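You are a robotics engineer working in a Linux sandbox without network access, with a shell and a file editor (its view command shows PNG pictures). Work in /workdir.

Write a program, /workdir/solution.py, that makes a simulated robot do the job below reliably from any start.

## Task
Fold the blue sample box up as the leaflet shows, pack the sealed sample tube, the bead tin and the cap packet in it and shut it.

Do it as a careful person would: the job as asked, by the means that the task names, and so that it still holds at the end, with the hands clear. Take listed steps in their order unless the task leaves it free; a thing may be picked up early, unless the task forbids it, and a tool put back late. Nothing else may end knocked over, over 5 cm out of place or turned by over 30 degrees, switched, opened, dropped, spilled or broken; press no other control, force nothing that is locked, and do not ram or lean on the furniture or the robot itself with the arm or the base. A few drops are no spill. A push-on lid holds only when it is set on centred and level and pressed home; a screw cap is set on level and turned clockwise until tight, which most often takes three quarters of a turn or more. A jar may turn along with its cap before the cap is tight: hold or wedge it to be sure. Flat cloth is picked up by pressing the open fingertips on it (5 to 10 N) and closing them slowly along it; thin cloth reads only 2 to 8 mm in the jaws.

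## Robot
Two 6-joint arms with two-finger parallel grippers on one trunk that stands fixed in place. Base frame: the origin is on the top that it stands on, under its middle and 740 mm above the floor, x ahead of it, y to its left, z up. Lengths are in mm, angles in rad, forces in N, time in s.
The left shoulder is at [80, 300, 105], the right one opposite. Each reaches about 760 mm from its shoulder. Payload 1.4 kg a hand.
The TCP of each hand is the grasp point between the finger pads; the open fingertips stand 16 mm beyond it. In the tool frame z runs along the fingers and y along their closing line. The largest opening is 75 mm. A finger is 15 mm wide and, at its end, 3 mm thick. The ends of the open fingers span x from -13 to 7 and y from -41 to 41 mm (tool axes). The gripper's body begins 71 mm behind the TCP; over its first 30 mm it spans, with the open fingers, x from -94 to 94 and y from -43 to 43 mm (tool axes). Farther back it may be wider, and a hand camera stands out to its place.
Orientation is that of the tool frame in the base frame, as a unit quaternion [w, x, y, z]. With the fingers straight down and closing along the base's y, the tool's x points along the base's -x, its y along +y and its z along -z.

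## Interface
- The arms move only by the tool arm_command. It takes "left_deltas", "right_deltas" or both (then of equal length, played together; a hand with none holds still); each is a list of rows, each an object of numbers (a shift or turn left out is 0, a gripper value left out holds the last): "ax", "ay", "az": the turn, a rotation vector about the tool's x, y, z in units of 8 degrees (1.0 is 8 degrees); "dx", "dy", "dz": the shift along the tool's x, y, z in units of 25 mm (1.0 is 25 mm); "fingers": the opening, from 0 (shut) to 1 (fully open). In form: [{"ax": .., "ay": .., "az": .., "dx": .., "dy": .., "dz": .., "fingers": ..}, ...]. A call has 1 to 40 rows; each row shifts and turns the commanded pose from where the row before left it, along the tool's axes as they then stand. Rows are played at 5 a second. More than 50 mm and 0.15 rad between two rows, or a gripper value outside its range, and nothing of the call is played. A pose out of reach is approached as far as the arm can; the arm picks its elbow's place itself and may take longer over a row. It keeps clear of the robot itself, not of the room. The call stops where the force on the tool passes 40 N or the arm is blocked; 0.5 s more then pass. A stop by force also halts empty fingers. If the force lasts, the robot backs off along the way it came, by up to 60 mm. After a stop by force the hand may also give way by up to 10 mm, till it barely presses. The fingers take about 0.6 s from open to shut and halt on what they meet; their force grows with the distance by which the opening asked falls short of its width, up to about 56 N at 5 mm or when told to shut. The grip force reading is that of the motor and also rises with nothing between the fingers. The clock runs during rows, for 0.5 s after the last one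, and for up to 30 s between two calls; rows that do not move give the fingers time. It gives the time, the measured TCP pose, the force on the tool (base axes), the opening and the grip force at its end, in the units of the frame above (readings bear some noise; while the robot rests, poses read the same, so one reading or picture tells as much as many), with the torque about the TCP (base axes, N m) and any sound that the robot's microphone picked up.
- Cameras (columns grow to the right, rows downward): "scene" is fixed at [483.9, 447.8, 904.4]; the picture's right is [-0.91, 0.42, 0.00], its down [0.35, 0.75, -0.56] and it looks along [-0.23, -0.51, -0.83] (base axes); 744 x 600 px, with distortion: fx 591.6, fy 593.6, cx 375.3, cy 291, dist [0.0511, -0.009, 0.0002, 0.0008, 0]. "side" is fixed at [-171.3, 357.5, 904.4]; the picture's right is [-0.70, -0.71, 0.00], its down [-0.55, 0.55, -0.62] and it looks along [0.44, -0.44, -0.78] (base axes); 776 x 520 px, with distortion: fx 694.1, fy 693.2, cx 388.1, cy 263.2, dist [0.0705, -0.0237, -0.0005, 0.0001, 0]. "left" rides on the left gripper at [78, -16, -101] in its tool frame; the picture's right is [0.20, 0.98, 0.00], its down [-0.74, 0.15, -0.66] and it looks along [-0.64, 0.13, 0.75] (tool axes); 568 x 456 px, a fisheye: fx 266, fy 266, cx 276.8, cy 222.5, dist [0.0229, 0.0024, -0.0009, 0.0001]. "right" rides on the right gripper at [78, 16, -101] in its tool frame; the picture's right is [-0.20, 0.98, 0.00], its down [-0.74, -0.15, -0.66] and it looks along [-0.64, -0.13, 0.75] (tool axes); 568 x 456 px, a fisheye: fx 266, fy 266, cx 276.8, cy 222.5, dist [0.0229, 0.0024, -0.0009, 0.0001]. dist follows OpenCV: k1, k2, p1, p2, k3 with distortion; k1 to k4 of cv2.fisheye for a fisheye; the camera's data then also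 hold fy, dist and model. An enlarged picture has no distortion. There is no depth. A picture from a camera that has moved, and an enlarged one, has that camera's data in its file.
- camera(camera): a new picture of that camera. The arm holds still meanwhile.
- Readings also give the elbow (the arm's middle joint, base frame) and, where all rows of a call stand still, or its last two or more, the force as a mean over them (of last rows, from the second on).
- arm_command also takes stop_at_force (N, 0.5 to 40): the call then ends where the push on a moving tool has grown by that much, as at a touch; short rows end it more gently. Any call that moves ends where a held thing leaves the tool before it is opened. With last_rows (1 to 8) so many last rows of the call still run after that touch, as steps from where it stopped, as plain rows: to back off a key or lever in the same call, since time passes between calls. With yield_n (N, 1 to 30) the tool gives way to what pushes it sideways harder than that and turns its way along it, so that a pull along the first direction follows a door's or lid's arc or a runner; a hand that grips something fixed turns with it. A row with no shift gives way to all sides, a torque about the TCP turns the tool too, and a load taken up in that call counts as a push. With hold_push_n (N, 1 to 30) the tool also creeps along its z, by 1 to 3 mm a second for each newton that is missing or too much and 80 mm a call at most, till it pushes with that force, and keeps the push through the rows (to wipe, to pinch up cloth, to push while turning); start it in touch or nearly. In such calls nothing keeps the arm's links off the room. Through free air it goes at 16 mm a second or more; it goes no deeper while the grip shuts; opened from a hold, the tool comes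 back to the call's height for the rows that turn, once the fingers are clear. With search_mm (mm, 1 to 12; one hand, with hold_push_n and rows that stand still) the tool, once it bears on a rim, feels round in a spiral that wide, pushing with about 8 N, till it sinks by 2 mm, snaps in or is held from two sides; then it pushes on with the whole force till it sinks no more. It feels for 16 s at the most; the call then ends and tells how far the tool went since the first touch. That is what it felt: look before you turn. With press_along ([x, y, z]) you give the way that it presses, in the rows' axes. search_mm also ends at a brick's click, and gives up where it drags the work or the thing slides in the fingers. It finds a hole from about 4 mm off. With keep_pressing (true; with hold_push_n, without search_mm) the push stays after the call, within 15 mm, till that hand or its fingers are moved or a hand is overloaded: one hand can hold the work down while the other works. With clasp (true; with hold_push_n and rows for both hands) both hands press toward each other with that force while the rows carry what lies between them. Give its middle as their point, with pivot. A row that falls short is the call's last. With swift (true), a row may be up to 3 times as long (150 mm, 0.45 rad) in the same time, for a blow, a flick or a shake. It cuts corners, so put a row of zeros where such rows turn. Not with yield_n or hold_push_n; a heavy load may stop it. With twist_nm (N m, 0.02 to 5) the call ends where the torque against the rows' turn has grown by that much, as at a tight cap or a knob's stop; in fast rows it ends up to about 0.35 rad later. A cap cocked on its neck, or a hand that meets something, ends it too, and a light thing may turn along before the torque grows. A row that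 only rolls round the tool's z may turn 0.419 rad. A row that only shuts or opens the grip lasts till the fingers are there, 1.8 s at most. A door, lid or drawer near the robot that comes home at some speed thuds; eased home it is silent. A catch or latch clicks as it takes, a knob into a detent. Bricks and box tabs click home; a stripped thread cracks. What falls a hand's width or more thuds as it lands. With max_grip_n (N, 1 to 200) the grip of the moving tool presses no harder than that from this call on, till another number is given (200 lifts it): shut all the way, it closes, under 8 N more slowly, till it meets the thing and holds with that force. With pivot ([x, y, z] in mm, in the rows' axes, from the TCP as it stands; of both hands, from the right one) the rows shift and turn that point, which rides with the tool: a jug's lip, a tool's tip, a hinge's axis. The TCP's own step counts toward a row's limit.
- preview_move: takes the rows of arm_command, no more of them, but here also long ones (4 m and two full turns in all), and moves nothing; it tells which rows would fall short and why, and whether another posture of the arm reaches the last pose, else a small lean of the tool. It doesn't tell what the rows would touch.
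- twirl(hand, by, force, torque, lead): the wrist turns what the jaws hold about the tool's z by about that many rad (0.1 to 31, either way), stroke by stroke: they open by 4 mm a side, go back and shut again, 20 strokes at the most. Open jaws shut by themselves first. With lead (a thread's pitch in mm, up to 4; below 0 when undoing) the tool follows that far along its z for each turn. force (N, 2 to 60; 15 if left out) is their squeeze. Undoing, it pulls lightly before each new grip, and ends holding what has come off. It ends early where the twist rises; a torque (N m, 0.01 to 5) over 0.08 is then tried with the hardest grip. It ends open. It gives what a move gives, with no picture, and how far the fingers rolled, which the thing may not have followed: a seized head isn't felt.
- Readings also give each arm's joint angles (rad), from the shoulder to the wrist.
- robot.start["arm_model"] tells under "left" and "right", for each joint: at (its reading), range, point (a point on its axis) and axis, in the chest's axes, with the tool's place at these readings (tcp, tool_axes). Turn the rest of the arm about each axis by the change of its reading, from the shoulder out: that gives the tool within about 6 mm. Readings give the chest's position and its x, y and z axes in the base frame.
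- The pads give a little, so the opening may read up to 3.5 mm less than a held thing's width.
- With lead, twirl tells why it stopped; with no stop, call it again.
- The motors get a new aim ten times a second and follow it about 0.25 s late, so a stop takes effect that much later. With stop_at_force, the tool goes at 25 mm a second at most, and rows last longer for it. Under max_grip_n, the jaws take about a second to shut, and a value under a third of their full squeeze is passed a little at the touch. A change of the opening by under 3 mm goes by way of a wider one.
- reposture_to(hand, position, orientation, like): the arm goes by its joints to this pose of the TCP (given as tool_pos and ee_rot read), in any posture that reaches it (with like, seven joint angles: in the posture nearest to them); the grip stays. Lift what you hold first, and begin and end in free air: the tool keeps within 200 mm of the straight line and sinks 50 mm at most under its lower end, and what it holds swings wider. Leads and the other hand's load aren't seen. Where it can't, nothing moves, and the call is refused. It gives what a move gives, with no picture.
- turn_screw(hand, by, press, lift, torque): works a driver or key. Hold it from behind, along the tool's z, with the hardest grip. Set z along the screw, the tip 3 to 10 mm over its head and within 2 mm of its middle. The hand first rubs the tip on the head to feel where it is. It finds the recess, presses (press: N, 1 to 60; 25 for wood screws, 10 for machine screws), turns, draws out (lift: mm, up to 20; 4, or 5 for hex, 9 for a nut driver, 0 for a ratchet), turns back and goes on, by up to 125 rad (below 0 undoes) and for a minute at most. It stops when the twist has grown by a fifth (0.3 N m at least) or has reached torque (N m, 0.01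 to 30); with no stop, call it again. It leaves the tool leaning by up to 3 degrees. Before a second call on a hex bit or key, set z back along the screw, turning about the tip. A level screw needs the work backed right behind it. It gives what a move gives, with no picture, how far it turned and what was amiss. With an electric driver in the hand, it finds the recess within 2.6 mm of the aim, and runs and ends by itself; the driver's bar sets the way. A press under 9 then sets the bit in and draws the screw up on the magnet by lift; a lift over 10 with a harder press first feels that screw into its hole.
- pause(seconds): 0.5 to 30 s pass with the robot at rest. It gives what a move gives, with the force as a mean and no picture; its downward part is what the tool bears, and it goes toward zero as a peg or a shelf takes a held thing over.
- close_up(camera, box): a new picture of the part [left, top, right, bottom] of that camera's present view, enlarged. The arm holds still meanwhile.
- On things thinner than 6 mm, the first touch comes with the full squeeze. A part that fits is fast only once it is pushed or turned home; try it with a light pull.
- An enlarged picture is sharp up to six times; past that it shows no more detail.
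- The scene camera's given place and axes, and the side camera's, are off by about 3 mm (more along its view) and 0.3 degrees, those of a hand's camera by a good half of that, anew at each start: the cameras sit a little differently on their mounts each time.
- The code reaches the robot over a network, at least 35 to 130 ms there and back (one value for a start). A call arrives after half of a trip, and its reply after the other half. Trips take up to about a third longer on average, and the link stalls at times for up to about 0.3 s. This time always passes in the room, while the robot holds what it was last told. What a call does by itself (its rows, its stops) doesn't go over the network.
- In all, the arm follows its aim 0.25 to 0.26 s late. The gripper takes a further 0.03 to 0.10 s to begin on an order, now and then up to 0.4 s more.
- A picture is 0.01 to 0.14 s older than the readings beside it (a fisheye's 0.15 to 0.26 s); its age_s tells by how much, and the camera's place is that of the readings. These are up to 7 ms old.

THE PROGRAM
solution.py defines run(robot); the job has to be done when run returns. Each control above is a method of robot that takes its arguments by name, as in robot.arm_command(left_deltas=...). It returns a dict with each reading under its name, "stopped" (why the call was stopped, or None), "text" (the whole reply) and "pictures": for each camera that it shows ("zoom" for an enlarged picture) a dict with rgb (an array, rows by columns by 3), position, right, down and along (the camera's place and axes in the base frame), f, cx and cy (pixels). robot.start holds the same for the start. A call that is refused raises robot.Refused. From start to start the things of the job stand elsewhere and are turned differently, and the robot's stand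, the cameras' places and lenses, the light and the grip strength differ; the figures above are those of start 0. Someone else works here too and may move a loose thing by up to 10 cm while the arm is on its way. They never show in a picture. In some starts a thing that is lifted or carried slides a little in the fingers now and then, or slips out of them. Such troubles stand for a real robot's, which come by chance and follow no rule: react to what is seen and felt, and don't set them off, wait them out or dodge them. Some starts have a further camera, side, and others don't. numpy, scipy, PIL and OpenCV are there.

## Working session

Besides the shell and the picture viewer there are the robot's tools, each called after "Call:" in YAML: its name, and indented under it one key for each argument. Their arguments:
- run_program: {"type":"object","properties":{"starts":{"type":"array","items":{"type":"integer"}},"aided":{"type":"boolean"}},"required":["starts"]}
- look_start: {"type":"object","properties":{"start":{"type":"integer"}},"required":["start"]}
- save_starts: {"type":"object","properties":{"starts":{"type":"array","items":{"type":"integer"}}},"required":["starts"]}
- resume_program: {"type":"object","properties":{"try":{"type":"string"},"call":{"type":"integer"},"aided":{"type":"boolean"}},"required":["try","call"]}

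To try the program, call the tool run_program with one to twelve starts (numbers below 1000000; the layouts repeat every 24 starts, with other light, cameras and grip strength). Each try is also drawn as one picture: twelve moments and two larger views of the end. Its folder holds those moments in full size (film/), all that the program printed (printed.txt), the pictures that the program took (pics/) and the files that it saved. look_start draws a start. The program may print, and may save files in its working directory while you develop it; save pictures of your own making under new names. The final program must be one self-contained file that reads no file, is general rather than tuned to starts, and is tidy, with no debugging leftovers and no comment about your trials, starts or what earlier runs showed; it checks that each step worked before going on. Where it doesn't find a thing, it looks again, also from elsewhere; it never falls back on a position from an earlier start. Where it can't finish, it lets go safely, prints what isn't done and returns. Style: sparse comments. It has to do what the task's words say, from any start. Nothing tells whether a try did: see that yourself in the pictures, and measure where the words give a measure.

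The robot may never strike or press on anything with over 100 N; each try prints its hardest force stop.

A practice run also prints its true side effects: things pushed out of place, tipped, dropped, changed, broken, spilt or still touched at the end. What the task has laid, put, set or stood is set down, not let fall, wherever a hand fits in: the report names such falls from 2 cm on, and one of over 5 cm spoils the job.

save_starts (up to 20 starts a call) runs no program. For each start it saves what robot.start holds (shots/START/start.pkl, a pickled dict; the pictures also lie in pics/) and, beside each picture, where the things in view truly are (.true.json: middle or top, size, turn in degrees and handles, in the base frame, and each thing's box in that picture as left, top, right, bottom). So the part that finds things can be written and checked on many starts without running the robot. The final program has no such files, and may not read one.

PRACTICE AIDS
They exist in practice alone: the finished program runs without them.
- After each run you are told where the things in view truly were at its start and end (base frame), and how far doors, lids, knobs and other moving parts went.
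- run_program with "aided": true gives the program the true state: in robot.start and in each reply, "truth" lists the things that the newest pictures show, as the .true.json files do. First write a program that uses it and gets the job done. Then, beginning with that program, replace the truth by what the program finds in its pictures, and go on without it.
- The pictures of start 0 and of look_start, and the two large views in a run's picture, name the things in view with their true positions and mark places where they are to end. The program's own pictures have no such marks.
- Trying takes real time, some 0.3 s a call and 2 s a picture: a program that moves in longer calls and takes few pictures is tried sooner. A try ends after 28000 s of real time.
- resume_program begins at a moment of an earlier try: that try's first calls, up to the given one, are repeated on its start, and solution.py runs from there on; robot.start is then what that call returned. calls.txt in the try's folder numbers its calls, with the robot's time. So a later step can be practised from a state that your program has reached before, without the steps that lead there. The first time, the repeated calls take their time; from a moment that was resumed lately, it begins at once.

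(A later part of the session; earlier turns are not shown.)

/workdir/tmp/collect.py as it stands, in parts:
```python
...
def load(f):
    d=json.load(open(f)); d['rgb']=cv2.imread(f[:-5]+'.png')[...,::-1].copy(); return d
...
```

```bash
cd /workdir && cat src/g_fold.py
```

```text
# ---------------------------------------------------------------- folding

TRIES = 8


class Folder:
    """Finds the blank, moves it about the table and makes it up into a box."""

    def __init__(self, robot):
        self.rig = Rig(robot)
        self.belief = self.rig.belief
        self.near = self.far = self.site = None
        self.doubt = {}

    def shape(self):
        return panel_frames((0, 0, 0), self.belief["folds"])

    def move(self, hand, poses, **options):
        return self.rig.go(hand, *self.rig.on_box(*poses), **options)

    def travel(self, hand, pose, height=70.0):
        return self.rig.travel(hand, self.rig.on_box(pose)[0], height)

    def park(self, hand):
        rest = Pose(vec(300, 330 * SIGN[hand], 150), DOWN, FULL)
        if np.linalg.norm(self.rig.aim(hand).p - rest.p) > 30:
            self.rig.travel(hand, rest, 100)

    # ------------------------------------------------------------ seeing

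    def survey(self):
        rig, belief = self.rig, self.belief
        pics = [dict(pic, camera=name, grippers={h: rig.read(h) for h in SIGN})
                for name, pic in rig.robot.start["pictures"].items()]
        fixed = [pic for pic in pics if pic["camera"] not in SIGN]
        place, match = find_blank([belief.view(pic) for pic in fixed])
        belief.assume("place", place, [12, 12, 3])
        for pic in fixed:
            belief.update([pic], 4)
        self.near, self.far = ("left", "right") if belief["place"][1] > 0 else ("right", "left")
        for hand in (self.far, self.near):
            pics += self.calibrate(hand)
            if hand == self.far:
                self.park(hand)
        self.site = Site([belief.view(pic) for pic in pics], rig.box_corners()[:, 0].max())

    def calibrate(self, hand):
        """Looks at the blank from several postures, which tells how the arm and its camera are off."""
        middle = vec(max(self.belief["place"][0], 250), self.belief["place"][1], 0)
        out = unit((middle - FOOT[hand]) * (1, 1, 0))
        distance = np.linalg.norm((middle - FOOT[hand])[:2])
        spare = max(0, distance - 400)
        pics = []
        for back, forward, sideways, roll, height in ((0, 0, 0, 0, 100), (30, 20, 25, 45, 80), (30, 10, -25, -45, 80),
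                                                      (0, 5, 0, 0, 60)):
            R = turn(np.cross(out, Z), forward + min(spare / 5, 20)) @ turn(out, sideways) @ turn(Z, roll) @ tool(-Z, -out)
            with suppress(Trouble):
                self.rig.go(hand, Pose(middle + height * Z - min(back + spare / 3, distance - 225) * out, R, FULL))
            pics.append(self.rig.picture(hand))
            self.belief.update(pics[-1:], 5)
        return pics

    def look(self, cameras, moved=(3, 3, 1)):
        """Finds the box again after it may have moved, and the angles of the panels that are in doubt."""
        belief = self.belief
        pics = self.rig.pictures(*cameras)
        for name, span in self.doubt.items():
            belief.assume(name, np.mean(span), 0.01)
        x, P = belief.x.copy(), belief.P.copy()
        for spread, tries in ((moved, 2), ((12, 12, 4), 6), ((30, 30, 10), 12)):
            belief.loosen("place", spread)
            seen = belief.update(pics, tries)
            if sum(seen.values())[1]:
                break
        else:
            raise Trouble("the box is not to be seen")
        if self.doubt:
            found = {}
            for name, (low, high) in self.doubt.items():
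                found[name] = belief.scan(pics, name, np.arange(low, high + 2, 2.0))
                belief.assume(name, found[name][0], 0.01)
            x[belief.at["place"]] = belief["place"]
            belief.x, belief.P, self.doubt = x, P, {}
            belief.loosen("place", moved)
            for name, (angle, _) in found.items():
                belief.assume(name, angle, 2 * len(found))
            seen = belief.update(pics, 3)
        return seen

    def withdraw(self, hand):
        rig = self.rig
        for _ in range(3):
            now = rig.actual(hand)
            if now.p[2] > 60 and hand not in rig.adrift:
                return
            rig.told[hand] = rig.told[hand].opened(now.opening)
            loose = rig.aim(hand)._replace(load=np.zeros(6), opening=min(FULL, now.opening + 20))
            with suppress(Trouble):
                rig.go(hand, loose.shifted(-6 * loose.R[:, 2]), loose.shifted(max(20, 75 - now.p[2]) * Z), speed=100, max_grip_n=200)

    def persist(self, step):
        """Does a step; where it goes wrong, lets go, looks again and goes on from what it sees."""
        for left in range(3, -1, -1):
            try:
                return step()
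            except Trouble:
                if not left:
                    raise
                for hand in (self.far, self.near):
                    self.withdraw(hand)
                self.look((self.near, self.far, "scene", "side"), (10, 10, 4))

    # ------------------------------------------------------------ moving the box

    def reach(self, places, plan):
        """For each place of the box, how easily the hands reach the plan's poses, which are given in the box's frame."""
        turns = Rotation.from_rotvec(np.radians(places[:, 2:]) * Z).as_matrix()
        worst = np.full(len(places), np.inf)
        for hand, poses in plan.items():
            p = np.einsum("nij,kj->nki", turns, np.array([pose.p for pose in poses])) + (places * (1, 1, 0))[:, None]
            worst = np.minimum(worst, self.rig.ease(hand, p, turns[:, None] @ np.array([pose.R for pose in poses])).min(1))
        return worst

    def station(self, plans, squared=False):
        """Brings the box to where one of the plans can be played, and returns its key; the first are liked best.

        A squared box lies with its lid away from the far arm, as the work of two hands needs it.
        """
        upright, rank = 90 - 90 * SIGN[self.near], np.linspace(0, 1, len(plans))
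        for _ in range(5):
            here, folds = self.belief["place"].copy(), self.belief["folds"]
            flat = max(self.belief[side] for side in SIDES) < 60
            if flat:
                places = [here + (x, y, 0) for x in range(-90, 181, 15) for y in range(-120, 121, 15)]
            else:
                places = [(x, y * SIGN[self.near], upright + a) for x in range(220, 351, 13) for y in range(70, 281, 14)
                          for a in range(-45, 46, 15)]
            places = np.array([here, *places])
            askew = np.abs(wrap(places[:, 2] - upright))
            costs = (self.site.crowding(places, folds) / 6 + np.linalg.norm(places[:, :2] - here[:2], axis=1) / 150
                     + np.abs(wrap(places[:, 2] - here[2])) / 150 + np.maximum(places[:, 0] - 330, 0) / 10)
            if not flat:
                costs += askew / 60 + np.abs(places[:, 0] - 300) / 100 + squared * np.maximum(askew - 18, 0) / 4
                costs += np.abs(np.abs(places[:, 1]) - 150) / 100
            costs[0] -= 2.5
            chosen = np.union1d([0], np.argsort(costs)[:700])
            margins = np.array([self.reach(places[chosen], plan) for plan in plans.values()])
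            totals = costs[chosen] + 60 * np.maximum(0.07 - margins, 0) - 5 * np.minimum(margins, 0.25) + rank[:, None] / 2
            k, best = np.unravel_index(totals.argmin(), totals.shape)
            if chosen[best] == 0:
                break
            (self.drag if flat else self.carry)(places[chosen[best]])
        margins = np.array([self.reach(self.belief["place"][None], plan)[0] for plan in plans.values()])
        if margins.max() < -0.02:
            raise Trouble("no place was found where the hands reach the box")
        return list(plans)[np.argmax(np.minimum(margins, 0.12) + margins / 20 - rank / 30)]

    def drag(self, goal):
        """Slides the flat blank under both fingertips."""
        here = self.belief["place"].copy()
        route = np.linspace(here, goal, 4)
        hand = self.near
        spots = [Pose(vec(x, y, CARD), tool(-Z, vec(cosd(a), sind(a), 0)), FULL)
                 for x in (-35, 0, 35) for y in (-70, -20, 30, 80, 130) for a in range(0, 360, 45)]
        spot = max(spots, key=lambda s: min(self.reach(route, {hand: [s]}).min(), 0.25) - np.linalg.norm(s.p - 45 * Y) / 1000)
        self.travel(hand, spot.shifted(30 * Z))
        first = self.rig.on_box(spot)[0]
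        shift = vec(*(goal - here)[:2], 0)
        self.rig.go(hand, first.shifted(3 * Z), first.pushing(-7 * Z), speed=70)
        self.rig.go(hand, first.shifted(shift).pushing(-7 * Z + 2.5 * unit(shift)), first.shifted(shift + 3 * Z),
                    first.shifted(shift + 60 * Z), speed=90)
        self.belief.assume("place", goal, [10, 10, 4])
        self.look((hand, "scene", "side"))

    def grips(self):
        """Ways to pinch a standing wall from above."""
        for side in SIDES:
            if self.belief[side] > 60:
                for flip in (1, -1):
                    for y in (-12, 8, 25):
                        yield Pose(vec(int(side[-1] + "1") * 81.5, y * flip, 22), tool(-Z, flip * Y), 0)
        if self.belief["inner"] > 80:
            for flip in (1, -1):
                yield Pose(vec(10 * flip, -65.6, 22), tool(-Z, flip * X), 0)

    def carry(self, goal):
        """Pinches a wall and slides the box toward the goal, as far as the arm can follow."""
        hand, best = self.near, None
        self.park(self.far)
        grips = list(self.grips())
        for route, crowding in self.site.routes(self.belief["place"].copy(), goal, self.belief["folds"]):
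            for grip in grips:
                margins = np.minimum.accumulate(self.reach(route, {hand: [grip, grip.shifted(35 * Z)]}))
                count = int((margins > 0.03).sum())
                merit = count - crowding + 4 * min(margins[max(count - 1, 0)], 0.3)
                if count > 1 and (best is None or merit > best[0]):
                    best = merit, route[:count], grip
        if best is None:
            raise Trouble("the box cannot be taken hold of")
        _, route, grip = best
        self.travel(hand, grip.shifted(40 * Z).opened(48))
        self.look((hand,))
        self.move(hand, [grip.opened(48), grip.opened(30), grip.opened(14), grip, grip, grip], speed=120)
        held = [grip.placed(turn(Z, place[2]), vec(*place[:2], 0.5))
                for place in route + np.linspace(self.belief["place"] - route[0], 0, len(route))]
        loose = held[-1].opened(48)
        self.rig.go(hand, *held, held[-1], held[-1], loose, loose, loose.shifted(45 * Z), speed=120)
        self.belief.assume("place", route[-1], [4, 4, 2])
        self.look((hand, "scene"))

    # ------------------------------------------------------------ the folds

    def stance(self, crease):
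        rest = self.belief[crease.name]
        hook = LENGTH["rim"] * max(0, cosd(rest + self.belief["rim"])) if crease.name == "front" else 0
        return crease.stance(rest, hook)

    def stances(self, name, spots):
        plans = {}
        for at in spots:
            for flip in (1, -1):
                crease = Crease(name, at, flip)
                u = self.stance(crease)
                plans[name, at, flip] = {self.near: [crease.pose(u, 55, 0, FULL), crease.land(u)[1],
                                                     crease.pose(u, CARD, -33, 55), crease.pose(u, CARD, -33, 15)]}
        return plans

    def raise_panel(self, names, spots, wanted, peak):
        """Bends the panels, stroke by stroke, till they rest at the wanted angle."""
        hand = self.near
        while left := [name for name in names if self.belief[name] < wanted]:
            self.park(self.far)
            crease = Crease(*self.station({key: plan for name in left for key, plan in self.stances(name, spots).items()}))
            self.travel(hand, crease.pose(self.stance(crease), 55, 0, FULL))
            self.look((hand,))
            for _ in range(TRIES):
                if self.belief[crease.name] >= wanted:
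                    break
                self.stroke(hand, crease, peak)
                self.look((hand, "scene"), (4, 4, 1.5))
            else:
                raise Trouble(f"the panel {crease.name} does not stay up")

    def stroke(self, hand, crease, peak):
        """Bends a panel from its rest as far toward the peak as one grip allows."""
        rig, rest, u = self.rig, self.belief[crease.name], self.stance(crease)
        above, *down = crease.land(u)
        self.move(hand, [above])
        self.move(hand, down, speed=60)
        crease.press = np.clip(18 + 26 - rig.force(hand)[2], 12, 30)
        self.doubt[crease.name] = rest - 6, np.interp(rest, (10, 25, 42), (44, 84, 0.62 * peak + 8))
        if rest < 42:
            for poses in crease.lever(u, rest, peak):
                self.move(hand, [pose.opened(0) for pose in poses], max_grip_n=12 if rest < 5 else 9)
                if rig.read(hand).opening < poses[-1].opening - 9:
                    break
            rig.told[hand] = rig.told[hand].opened(poses[-1].opening + 3)
        else:
            poses = crease.carry(u, rest + 3, 2.6, peak)
            self.move(hand, poses, max_grip_n=200)
        if rig.read(hand).opening > poses[-1].opening - 12 or rest > 15:
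            rig.wait(3)
        self.move(hand, crease.leave(u, poses[-1].opened(rig.told[hand].opening)), speed=120, max_grip_n=200)

    def raise_sides(self):
        self.raise_panel(SIDES, (0, -20, 20, -40, 40), 80.5, 156)

    def hold_down(self, hand, poses):
        self.travel(hand, poses[0])
        self.look((hand,))
        self.move(hand, poses[1:2])
        self.move(hand, poses[2:], speed=60)
        excess = self.rig.force(hand)[2] - 26
        if excess > 2:
            self.move(hand, [poses[-1].pushing(-max(PRESS - excess, 12) * Z)])

    def let_go(self, hand, poses):
        self.move(hand, poses[-2::-1], speed=150)

    def turn_ears(self):
        for ears, end, hand, holder in (("hind", 1, self.near, self.far), ("fore", -1, self.far, self.near)):
            hold = holding_down(-100 * end, 25, FULL)
            lean = self.station({lean: {holder: [hold[0], hold[2]],
                                        hand: [pose for tag in "+-" for pose in ear_sweep(self.shape(), ears + tag, lean, -14)[::4]]}
                                 for lean in (36, 27)}, squared=True)
            self.travel(hand, holding_down(100 * end, lean, 36)[0].shifted(25 * Z))
            self.hold_down(holder, hold)
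            for tag in "+-":
                self.turn_ear(hand, ears + tag, lean)
            self.let_go(holder, hold)

    def turn_ear(self, hand, name, lean):
        for _ in range(4):
            rest = self.belief[name]
            if rest > 62:
                return
            self.move(hand, [ear_sweep(self.shape(), name, lean, rest - 14)[0].shifted(45 * Z)])
            self.look((hand,), (2, 2, 1))
            self.doubt[name] = rest - 5, 110
            self.move(hand, ear_sweep(self.shape(), name, lean, rest - 14), speed=100)
            self.rig.wait(3)
            back = ear_sweep(self.shape(), name, lean, 62)[::-2]
            self.move(hand, back + [back[-1].shifted(48 * Z)], speed=120)
            self.belief.loosen(PANELS[name][0], 3)
            self.look((hand,), (2, 2, 1))
        raise Trouble(f"the ear {name} does not stay in")

    def curl_front(self):
        hand, hold = self.far, holding_down(25, 42, 30)
        for _ in range(3):
            if self.belief["rim"] + self.belief["inner"] > 64:
                return
            if self.belief["front"] + self.belief["rim"] / 2 < 4:
                self.raise_panel(["rim"], (15,), 7, 42)
            plans, rest = {}, self.belief["front"]
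            for crease in (Crease("front", at, flip) for at in (9, 35, -20) for flip in (1, -1)):
                start, up, *_ = front_curl(crease, rest)
                plans[crease] = {self.near: [hold[0], hold[2]], hand: [*start, up[-1]]}
            start, up, down, away = front_curl(self.station(plans, squared=True), rest)
            self.hold_down(self.near, hold)
            self.travel(hand, start[0], 90)
            self.look((hand,))
            self.doubt = {"front": (0, 60), "rim": (0, 100)}
            self.move(hand, start, speed=100)
            self.move(hand, up, speed=90)
            self.move(hand, down, speed=45)
            self.rig.wait(3)
            self.move(hand, away, speed=120)
            self.look((hand, self.near, "scene"))
            self.let_go(self.near, hold)
        raise Trouble("the rim does not stay bent")

    def roll_front(self):
        hand, hold, plans, rest = self.far, holding_down(25, 42, 30), {}, self.belief["front"]
        for crease in (Crease("front", 9, flip, lean) for lean in (0, 15, -15) for flip in (1, -1)):
            start, up, over, pinch = front_roll(crease, rest)
            plans[crease] = {self.near: [hold[0], hold[2]], hand: [*start, up[-1], over[2], pinch, pinch.shifted(50 * Z)]}
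        start, up, over, pinch = front_roll(self.station(plans, squared=True), rest)
        self.hold_down(self.near, hold)
        self.travel(hand, start[0], 110)
        self.look((hand,))
        self.move(hand, start, speed=100)
        self.move(hand, up, speed=70)
        self.rig.heard = ""
        self.move(hand, over, speed=60)
        # the tabs drop into their slots as the pinch eases
        for opening in (9.2, 8.4, 10, 9.2):
            if "click" not in self.rig.heard:
                self.move(hand, [pinch.opened(5)] * 2 + [pinch] * 3 + [pinch.opened(opening)] * 5)
        self.move(hand, [pinch.opened(30)] * 2 + [pinch.opened(60)] * 2 + [pinch.opened(60).shifted(55 * Z)], speed=90)
        self.let_go(self.near, hold)
        for name in ("front", "rim", "inner", "fore+", "fore-", *SIDES):
            self.belief.assume(name, 90, 0.7)

    def raise_wings(self):
        self.raise_panel(WINGS, (0, 10), 83, 155)

    def raise_flap(self):
        self.raise_panel(["flap"], (0, -20, 20), 54, 104)

    def raise_back(self):
        hand, hold = self.near, holding_down(-5, 42, 30)
        for _ in range(3):
            if self.belief["back"] > 40:
                return
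            plans = {}
            for crease in (Crease("back", 0, flip, lean) for lean in (0, 20, -20) for flip in (1, -1)):
                tip, push, away = back_lift(crease, self.belief["flap"])
                plans[crease] = {self.far: [hold[0], hold[2]], hand: [*tip[::4], *push[::2], away[-1]]}
            tip, push, away = back_lift(self.station(plans, squared=True), self.belief["flap"])
            self.travel(hand, tip[0], 90)
            self.hold_down(self.far, hold)
            self.look((hand,))
            self.doubt = {"back": (0, 70), "lid": (0, 40)}
            self.move(hand, tip, speed=110)
            self.move(hand, push, speed=110)
            self.rig.wait(3)
            self.move(hand, away, speed=150)
            self.let_go(self.far, hold)
            self.look((self.far, "scene", "side"))
        raise Trouble("the back wall does not stay up")

    def both(self, *stages, speed=60):
        return self.rig.together({hand: self.rig.on_box(*poses) for hand, poses in zip((self.near, self.far), zip(*stages))}, speed)

    def shut(self):
        near, far, angles, plans = self.near, self.far, (self.belief["back"], self.belief["lid"]), {}
        for back in (Crease("back", 0, flip, lean) for lean in (0, 20, -20) for flip in (1, -1)):
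            for front in (Crease("front", 0, flip, lean) for lean in (0, 20, -20) for flip in (1, -1)):
                start, *push = lid_push(back, *angles)
                plans[back, front] = {near: [start.shifted(-70 * back.u), *push[::3], lid_hold(back, 80, 0)],
                                      far: [at_front(front, 45, 70, 36), at_front(front, 0, 17, 36)]}
        back, front = self.station(plans, squared=True)
        start, *push = lid_push(back, *angles)
        self.travel(near, start.shifted(-70 * back.u))
        self.travel(far, at_front(front, 35, 55, 0), 90)
        self.look((far, near))
        self.both((start, at_front(front, 12, 35, 0)), speed=120)
        self.both(*[(pose, at_front(front, 0, 35, 0, (force, 0))) for pose, force in zip(push, (0, 1.5, 3, 3))],
                  (lid_hold(back, 55, 4), at_front(front, 0, 35, 0, (4, 0))), (lid_hold(back, 69, 4), at_front(front, 0, 35, 0, (4, 0))))
        self.both((lid_hold(back, 69, 0), at_front(front, 1, 35, 0)))
        self.move(far, [at_front(front, 45, 35, 0), at_front(front, 45, 68, 36), at_front(front, 8, 68, 36)], speed=120)
        self.both((lid_hold(back, 69, 0), at_front(front, 8, 50, 36)), (lid_hold(back, 71, 1), at_front(front, 8, 34, 36, (0, -2))),
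                  (lid_hold(back, 71, 13), at_front(front, 0, 33, 36, (13, 0))), (lid_hold(back, 71, 13), at_front(front, 0, 33, 36, (13, 0))),
                  (lid_hold(back, 80, 11), at_front(front, 0, 17, 36, (11, -6))), speed=30)
        self.both((lid_hold(back, 83, 0), at_front(front, 2, 17, 36)))
        self.move(far, [at_front(front, 25, 25, 36), at_front(front, 25, 85, 0), front.pose(22, 80, 40, 0, MIDDLE)], speed=120)
        self.both((lid_hold(back, 82, 0), front.pose(22, 62, 40, 0, MIDDLE)), (lid_hold(back, 82, 0), front.pose(22, 47, 40, 0, MIDDLE, (0, -6))),
                  (lid_hold(back, 80, 5), front.pose(22, 46, 40, 0, MIDDLE, (0, -14))), speed=40)
        self.rig.wait(3)
        self.both((lid_hold(back, 70, 0).shifted(-4 * back.u), front.pose(22, 46, 40, 0, MIDDLE, (0, -14))))
        self.move(near, [lid_hold(back, 70, 0).shifted(-40 * back.u + 40 * Z)], speed=120)
        self.move(far, [front.pose(22, 50, 40, 0, MIDDLE), front.pose(0, 110, 40, 0, MIDDLE)], speed=80)
```

```bash
cd /workdir && cat dev.py exp/r6.py exp/f1.py build.sh q.sh ed.py tmp/lib.py; ls; ls runs 2>/dev/null | tail -5
```

```text
# ---------------------------------------------------------------- development aids
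import pickle, time, sys
np.set_printoptions(precision=1, suppress=True, linewidth=200)
OUT = open("out.txt", "a", buffering=1)
def say(*a): print(*a, file=OUT)
SHORT = {"left side":"side-","right side":"side+","left front ear":"fore-","right front ear":"fore+","left back ear":"hind-","right back ear":"hind+","left lid wing":"wing-","right lid wing":"wing+","front wall":"front","wall top":"rim","inner wall":"inner","back wall":"back","lid":"lid","lid flap":"flap"}
LAST = {}
def truth(rig, every=False):
    s = ""
    for t in rig.reply.get("truth") or []:
        if t["name"] == "blue sample box":
            v = "box %g %g %g z%g t%g " % (*t["centre"][:2], t["yaw"], t["centre"][2], t["tilt"])
            if v != LAST.get("box") or every: s = v + s
            LAST["box"] = v
        n = SHORT.get(t["name"][16:])
        if n and (abs(t["now"] - LAST.get(n, 0)) >= 1.5 or every and abs(t["now"]) > 1.5): s += "%s=%.0f " % (n, t["now"]); LAST[n] = t["now"]
    return s
def angle(rig, name):
    return next((t["now"] for t in rig.reply.get("truth") or [] if SHORT.get(t["name"][16:]) == name), np.nan)
def inbox(rig, p):
    F = rig.belief.frames()["floor"]; return (p - F[1]) @ F[0]
def show(rig, tag, *hands):
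    s = "%5.1f #%d %s" % (rig.reply["clock"], rig.robot.n, tag)
    B = rig.belief.frames()["floor"][0]
    for h in hands:
        a, m = rig.actual(h), rig.aim(h)
        s += " |%s %s d%s r%s F%s o%.1f g%.0f" % (h[0], inbox(rig, a.p), (a.p - m.p) @ B, np.degrees(log(a.R @ m.R.T)) @ B, np.round(rig.force(h) @ B).astype(int), a.opening, rig.reply[h + "_finger_force"])
    extra = [l[:150] for l in rig.reply["text"].split("\n") if l and not l.startswith(("left_", "right_", "chest", "clock", "stops so far", "left joints", "right joints"))]
    say(" ".join(s.split()), truth(rig), extra or "")
TRAVEL = [0]
def caller(d=2):
    f = sys._getframe(d)
    while f.f_code.co_name in ("go", "travel", "play", "move", "both", "together", "<lambda>"): f = f.f_back
    return "%s:%d" % (f.f_code.co_name, f.f_lineno)
_play, _update, _wait = Rig.play, Belief.update, Rig.wait
CUT = [0]
def play(rig, paths, **o):
    RIG[:] = [rig]; n = max(map(len, paths.values())); k = CUT[0] if CUT[0] and caller(2).split(":")[0] not in ("hold_down", "let_go", "park", "carry") and not TRAVEL[0] else n
    for first in range(0, n, k):
        try: _play(rig, {h: p[first:first + k] or p[-1:] for h, p in paths.items()}, **o)
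        finally: show(rig, caller(), *paths)
def wait(rig, s):
    _wait(rig, s); show(rig, "wait")
RIG = []
def update(b, pics, tries=1):
    t0 = time.time(); n = _update(b, pics, tries); err = ""
    if RIG:
        for h in HINGES:
            e = b[h] - angle(RIG[0], h)
            if abs(e) > 2.5: err += " !%s %.0f(%.0f)" % (h, b[h], b[h] - e)
    say("   seen", [p["camera"] for p in pics], sum(n.values()), b["place"], err, "%.1fs" % (time.time() - t0))
    return n
Rig.play, Belief.update, Rig.wait = play, update, wait
def save(job, name):
    rig = job.rig
    pickle.dump((rig.belief.x, rig.belief.P, {h: tuple(t) for h, t in rig.told.items()}, {n: dict(c, rgb=c["rgb"].shape) for n, c in rig.cameras.items()},
                 {k: v for k, v in vars(job).items() if k not in ("rig", "belief", "site") and not callable(v)}, vars(job.site), rig.robot.n), open(name + ".pkl", "wb"))
    say("SAVED", name, "call", rig.robot.n, truth(rig, True))
class Counted:
    def __init__(self, robot): self.r, self.n, self.start = robot, 0, robot.start
    def __getattr__(self, k):
        f = getattr(self.r, k)
        if k == "Refused": return f
        def g(**a):
            self.n += 1
            return f(**a)
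        return g
JOB = globals().get("Job", Folder)
def restore(robot, path, call=None, place=None, **angles):
    x, P, told, cams, extra, site, n = pickle.load(open("/workdir/runs/" + path + ".pkl", "rb"))
    robot = Counted(robot); robot.n = n; robot.start = dict(robot.pause(seconds=0.5), pictures={n: dict(c, rgb=np.zeros(c["rgb"], np.uint8)) for n, c in cams.items()})
    job = JOB(robot); rig = job.rig; rig.belief.x, rig.belief.P, rig.told = x, P, {h: Pose(*t) for h, t in told.items()}
    vars(job).update(extra); job.site = Site.__new__(Site); vars(job.site).update(site)
    RIG[:] = [rig]; truth(rig)
    if call:
        robot.n = call + 1; rig.told = {h: rig.read(h) for h in SIGN}; rig.moved = set(SIGN)
    if place: rig.belief.assume("place", place, [5, 5, 2])
    for k, v in angles.items(): rig.belief.assume(k.replace("P", "+").replace("M", "-"), v, 1.5)
    return job
def begin(robot):
    job = JOB(Counted(robot)); RIG[:] = [job.rig]
    return job
_withdraw = Folder.withdraw
def withdraw(job, hand):
    say("NOTE withdraw", hand, sys.exc_info()[1] and str(sys.exc_info()[1])[:70]); _withdraw(job, hand)
Folder.withdraw = withdraw
def steps(job, *names):
    for name in names:
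        say("=====", name); job.persist(getattr(job, name)); save(job, name)
_station, _scan = Folder.station, Belief.scan
def station(job, plans, squared=False):
    t0 = time.time(); k = _station(job, plans, squared)
    say("station", [(c.name, c.along[0] + c.along[1], c.lean) if isinstance(c, Crease) else c for c in (k if isinstance(k, tuple) else [k])], "%.1fs" % (time.time() - t0), job.belief["place"], "margin %.2f" % job.reach(job.belief["place"][None], plans[k])[0], "crowd %.0f" % job.site.crowding(job.belief["place"][None], job.belief["folds"])[0])
    return k
def scan(b, pics, name, angles):
    a, score = _scan(b, pics, name, angles); say("   scan", name, "%.0f..%.0f -> %.0f score %.0f" % (angles[0], angles[-1], a, score), "true", angle(RIG[0], name))
    return a, score
Folder.station, Belief.scan = station, scan
_look, _pictures = Folder.look, Rig.pictures
SHOT = []
def pictures(rig, *cams):
    SHOT[:] = _pictures(rig, *cams); return list(SHOT)
def look(job, cameras, moved=(3, 3, 1)):
    ranges = dict(job.doubt)
    x, P = job.belief.x.copy(), job.belief.P.copy()
    n = _look(job, cameras, moved)
    pics = [{k: cv2.imencode(".png", v)[1] if k == "rgb" else {h: tuple(g) for h, g in v.items()} if k == "grippers" else v for k, v in p.items() if k != "blue"} for p in SHOT]
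    pickle.dump((pics, x, P.astype(np.float32), moved, ranges, job.rig.reply.get("truth")), open("look%03d.pkl" % job.rig.robot.n, "wb"))
    return n
Folder.look, Rig.pictures = look, pictures
_travel = Rig.travel
def travel(rig, *a, **k):
    TRAVEL[0] = 1
    try: return _travel(rig, *a, **k)
    finally: TRAVEL[0] = 0
Rig.travel = travel
def run(robot):
    job = restore(robot, "059_start13/raise_back", hindP=93, hindM=94)
    job.doubt = {"back": (0, 70), "lid": (0, 40)}
    job.look((job.far, "scene", "side"))
    say(job.belief["back"], job.belief["lid"])
    CUT[0] = 4
    job.shut(); save(job, "shut")
    job.rig.wait(5)
    job.rig.pictures("scene", "left", "right")
TRIES = 7
def run(robot):
    job = begin(robot)
    steps(job, "survey", "raise_sides", "turn_ears", "crease_front")
    CUT[0] = 5
    job.roll_front(); save(job, "roll_front")
    CUT[0] = 0
    if angle(job.rig, "front") > 80:
        steps(job, "raise_wings")
    job.rig.pictures("scene", "left", "right")
#!/bin/bash
# usage: build.sh exp/file.py   (development build)
cd /workdir; cat src/[a-y]_*.py dev.py $1 > solution.py; python3 -m py_compile solution.py
#!/bin/bash
# compact log: q.sh [lines] [run]
cd /workdir; d=${2:-$(ls -d runs/* | tail -1)}; echo $d
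sed -E 's/^[0-9.]+ //; s/ r\[[^]]*\]//g; s/\.[0-9]?([] ])/\1/g; s/\[ /[/g; s/ z[012] t0//; s/ g0//g; s/\(the readings are from after the stop\)//' $d/out.txt | tail -${1:-60} | cut -c1-${3:-190}; grep -A30 Traceback $d/printed.txt | tail -1 | cut -c1-200; date +%T
def sub(f,a,b,n=1):
    f='/workdir/'+f; s=open(f).read(); assert a in s,(f,a); open(f,'w').write(s.replace(a,b) if n==0 else s.replace(a,b,n))
def swap(f,first,nxt,new):
    """replace from marker `first` up to marker `nxt` (None = end of file)"""
    f='/workdir/'+f; s=open(f).read(); a=s.index(first); b=s.index(nxt,a+1) if nxt else len(s); open(f,'w').write(s[:a]+new+s[b:])
import glob
exec("".join(open(f).read() for f in sorted(glob.glob('/workdir/src/[a-y]_*.py'))))
import pickle, re, json, time
np.set_printoptions(precision=2, suppress=True, linewidth=200)
__pycache__
b.sh
build.sh
dev.py
ed.py
exp
kin.py
lib0.py
o.sh
pics
q.sh
runs
shots
solution.py
src
start0
tmp
tools.py
057_start13
058_start13
059_start13
060_start13
061_start13
```

```bash
cd /workdir && ls runs/061_start13 runs/061_start13/pics | head -40; python3 - <<'E'
import json,glob
for s in (13,):
    for f in sorted(glob.glob(f'shots/{s}/**/*scene*.true.json',recursive=True)):
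        d=json.load(open(f))
        L=d if isinstance(d,list) else d.get('things',d)
        for t in L:
            if 'box:' not in t['name']: print(json.dumps(t)[:330])
E
cat tmp/t_items.py | head -40
```

```text
runs/061_start13:
calls.txt
film
film.png
look367.pkl
look371.pkl
out.txt
pics
printed.txt
shut.pkl
solution.py

runs/061_start13/pics:
425_zoom.json
425_zoom.png
427_left.json
427_left.png
428_zoom.json
428_zoom.png
429_zoom.json
429_zoom.png
432_left.json
432_left.png
433_right.json
433_right.png
459_zoom.json
459_zoom.png
460_left.json
460_left.png
461_right.json
461_right.png
{"name": "blue sample box", "centre": [197.0, -170.0, 2.0], "size": [163.0, 138.0, 3.0], "yaw": 104.0, "tilt": 0, "foot_top_z": [0.0, 3.0], "box": [309, 275, 428, 367]}
{"name": "sealed sample tube", "centre": [194.0, 58.0, 21.0], "size": [117.0, 26.0, 26.0], "yaw": -166.0, "tilt": 3, "foot_top_z": [7.0, 35.0]}
{"name": "blue sample box inside", "top": [195.0, -171.0, 3.0], "size": [136.0, 101.0], "yaw": 104.0}
{"name": "bead tin", "centre": [213.0, 160.0, 18.0], "size": [46.0, 46.0, 20.0], "yaw": -166.0, "tilt": 0, "foot_top_z": [8.0, 28.0], "box": [443, 443, 475, 476]}
{"name": "cap packet", "centre": [131.0, 140.0, 18.0], "size": [50.0, 40.0, 20.0], "yaw": -162.0, "tilt": 0, "foot_top_z": [8.0, 28.0], "box": [477, 418, 518, 449]}
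{"name": "blue sample box left front ear", "centre": [312.0, -248.0, 2.0], "handles": [[330.0, -234.0, 2.0]], "moves": "turns", "axis": [0.24, -0.97, 0.0], "pivot": [286.0, -255.0, 2.0], "now": -0.0, "shut_open": [90.0, 0.0], "box": [275, 298, 309, 326]}
{"name": "blue sample box inner wall", "centre": [333.0, -137.0, 2.0], "handles": [[346.0, -134.0, 2.0]], "moves": "turns", "axis": [0.24, -0.97, 0.0], "pivot": [312.0, -142.0, 2.0], "now": 0.0, "shut_open": [90.0, 0.0], "box": [270, 327, 346, 393]}
{"name": "blue sample box left side", "centre": [222.0, -270.0, 2.0], "moves": "turns", "axis": [-0.97, -0.24, 0.0], "pivot": [216.0, -249.0, 2.0], "now": 0.0, "shut_open": [90.0, 0.0], "box": [295, 264, 365, 312]}
{"name": "blue sample box wall top", "centre": [309.0, -142.0, 2.0], "moves": "turns", "axis": [0.24, -0.97, 0.0], "pivot": [306.0, -143.0, 2.0], "now": -0.0, "shut_open": [90.0, 0.0], "box": [288, 325, 348, 381]}
{"name": "blue sample box front wall", "centre": [285.0, -148.0, 2.0], "moves": "turns", "axis": [0.24, -0.97, 0.0], "pivot": [264.0, -154.0, 2.0], "now": -0.0, "shut_open": [90.0, 0.0], "box": [288, 312, 369, 381]}
{"name": "blue sample box left back ear", "centre": [134.0, -292.0, 2.0], "handles": [[114.0, -287.0, 2.0]], "moves": "turns", "axis": [-0.24, 0.97, 0.0], "pivot": [158.0, -287.0, 2.0], "now": 0.0, "shut_open": [90.0, 0.0], "box": [352, 255, 384, 275]}
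{"name": "blue sample box right front ear", "centre": [262.0, -48.0, 2.0], "handles": [[284.0, -47.0, 2.0]], "moves": "turns", "axis": [0.24, -0.97, 0.0], "pivot": [236.0, -54.0, 2.0], "now": -0.0, "shut_open": [90.0, 0.0], "box": [347, 366, 386, 395]}
{"name": "sample board", "centre": [182.0, 106.0, 7.0], "size": [170.0, 200.0, 14.0], "yaw": -166.0, "tilt": 0, "foot_top_z": [0.0, 14.0], "box": [403, 364, 541, 507]}
{"name": "blue sample box back wall", "centre": [109.0, -192.0, 2.0], "moves": "turns", "axis": [-0.24, 0.97, 0.0], "pivot": [130.0, -187.0, 2.0], "now": -0.0, "shut_open": [90.0, 0.0], "box": [367, 265, 445, 325]}
{"name": "blue sample box right side", "centre": [172.0, -70.0, 2.0], "moves": "turns", "axis": [0.97, 0.24, 0.0], "pivot": [177.0, -91.0, 2.0], "now": 0.0, "shut_open": [90.0, 0.0], "box": [370, 326, 443, 381]}
{"name": "green wiping cloth", "centre": [242.0, -618.0, 19.0], "corners": [[331.0, -590.0, 17.0], [232.0, -521.0, 4.0], [141.0, -664.0, 33.0], [267.0, -687.0, 1.0]], "top_z": 61.0, "own_corners": [[267.0, -687.0, 1.0], [330.0, -607.0, 19.0], [292.0, -580.0, 19.0], [179.0, -700.0, 1.0]], "lies_open": 0.28, "box": [207, 145, 286,
exec(open('/workdir/tmp/lib.py').read())
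FULLN={"sample tube":"sealed sample tube","bead tin":"bead tin","cap packet":"cap packet"}
for s in range(24):
    st=pickle.load(open(f'/workdir/shots/{s}/start.pkl','rb')); tr={}
    for g in glob.glob(f'/workdir/shots/{s}/pics/*.true.json'):
        t=json.load(open(g))
        for x in (t if isinstance(t,list) else t['things']): tr[x['name']]=x
    c=np.mean([tr[n]['centre'] for n in FULLN.values()],0); c[2]=8
    line=f'{s:2d} '
    t0=time.time()
    for cam in ('scene','side'):
        if cam not in st['pictures']: continue
        pic=st['pictures'][cam]; view=(pic,*given_pose(pic)); line+=' |'
        for n in THINGS:
            sc,at,yaw=find_thing(n,view,c,260); T=tr[FULLN[n]]
            e=np.linalg.norm(at[:2]-T['centre'][:2]); ey=wrap(yaw-T['yaw']) if n=="sample tube" else wrap(2*(yaw-T['yaw']))/2 if n=="cap packet" else 0
            line+=' %.2f %s'%(sc,'%d/%d'%(e,ey) if e<20 else 'X')
    print(line)
print(time.time()-t0)
```

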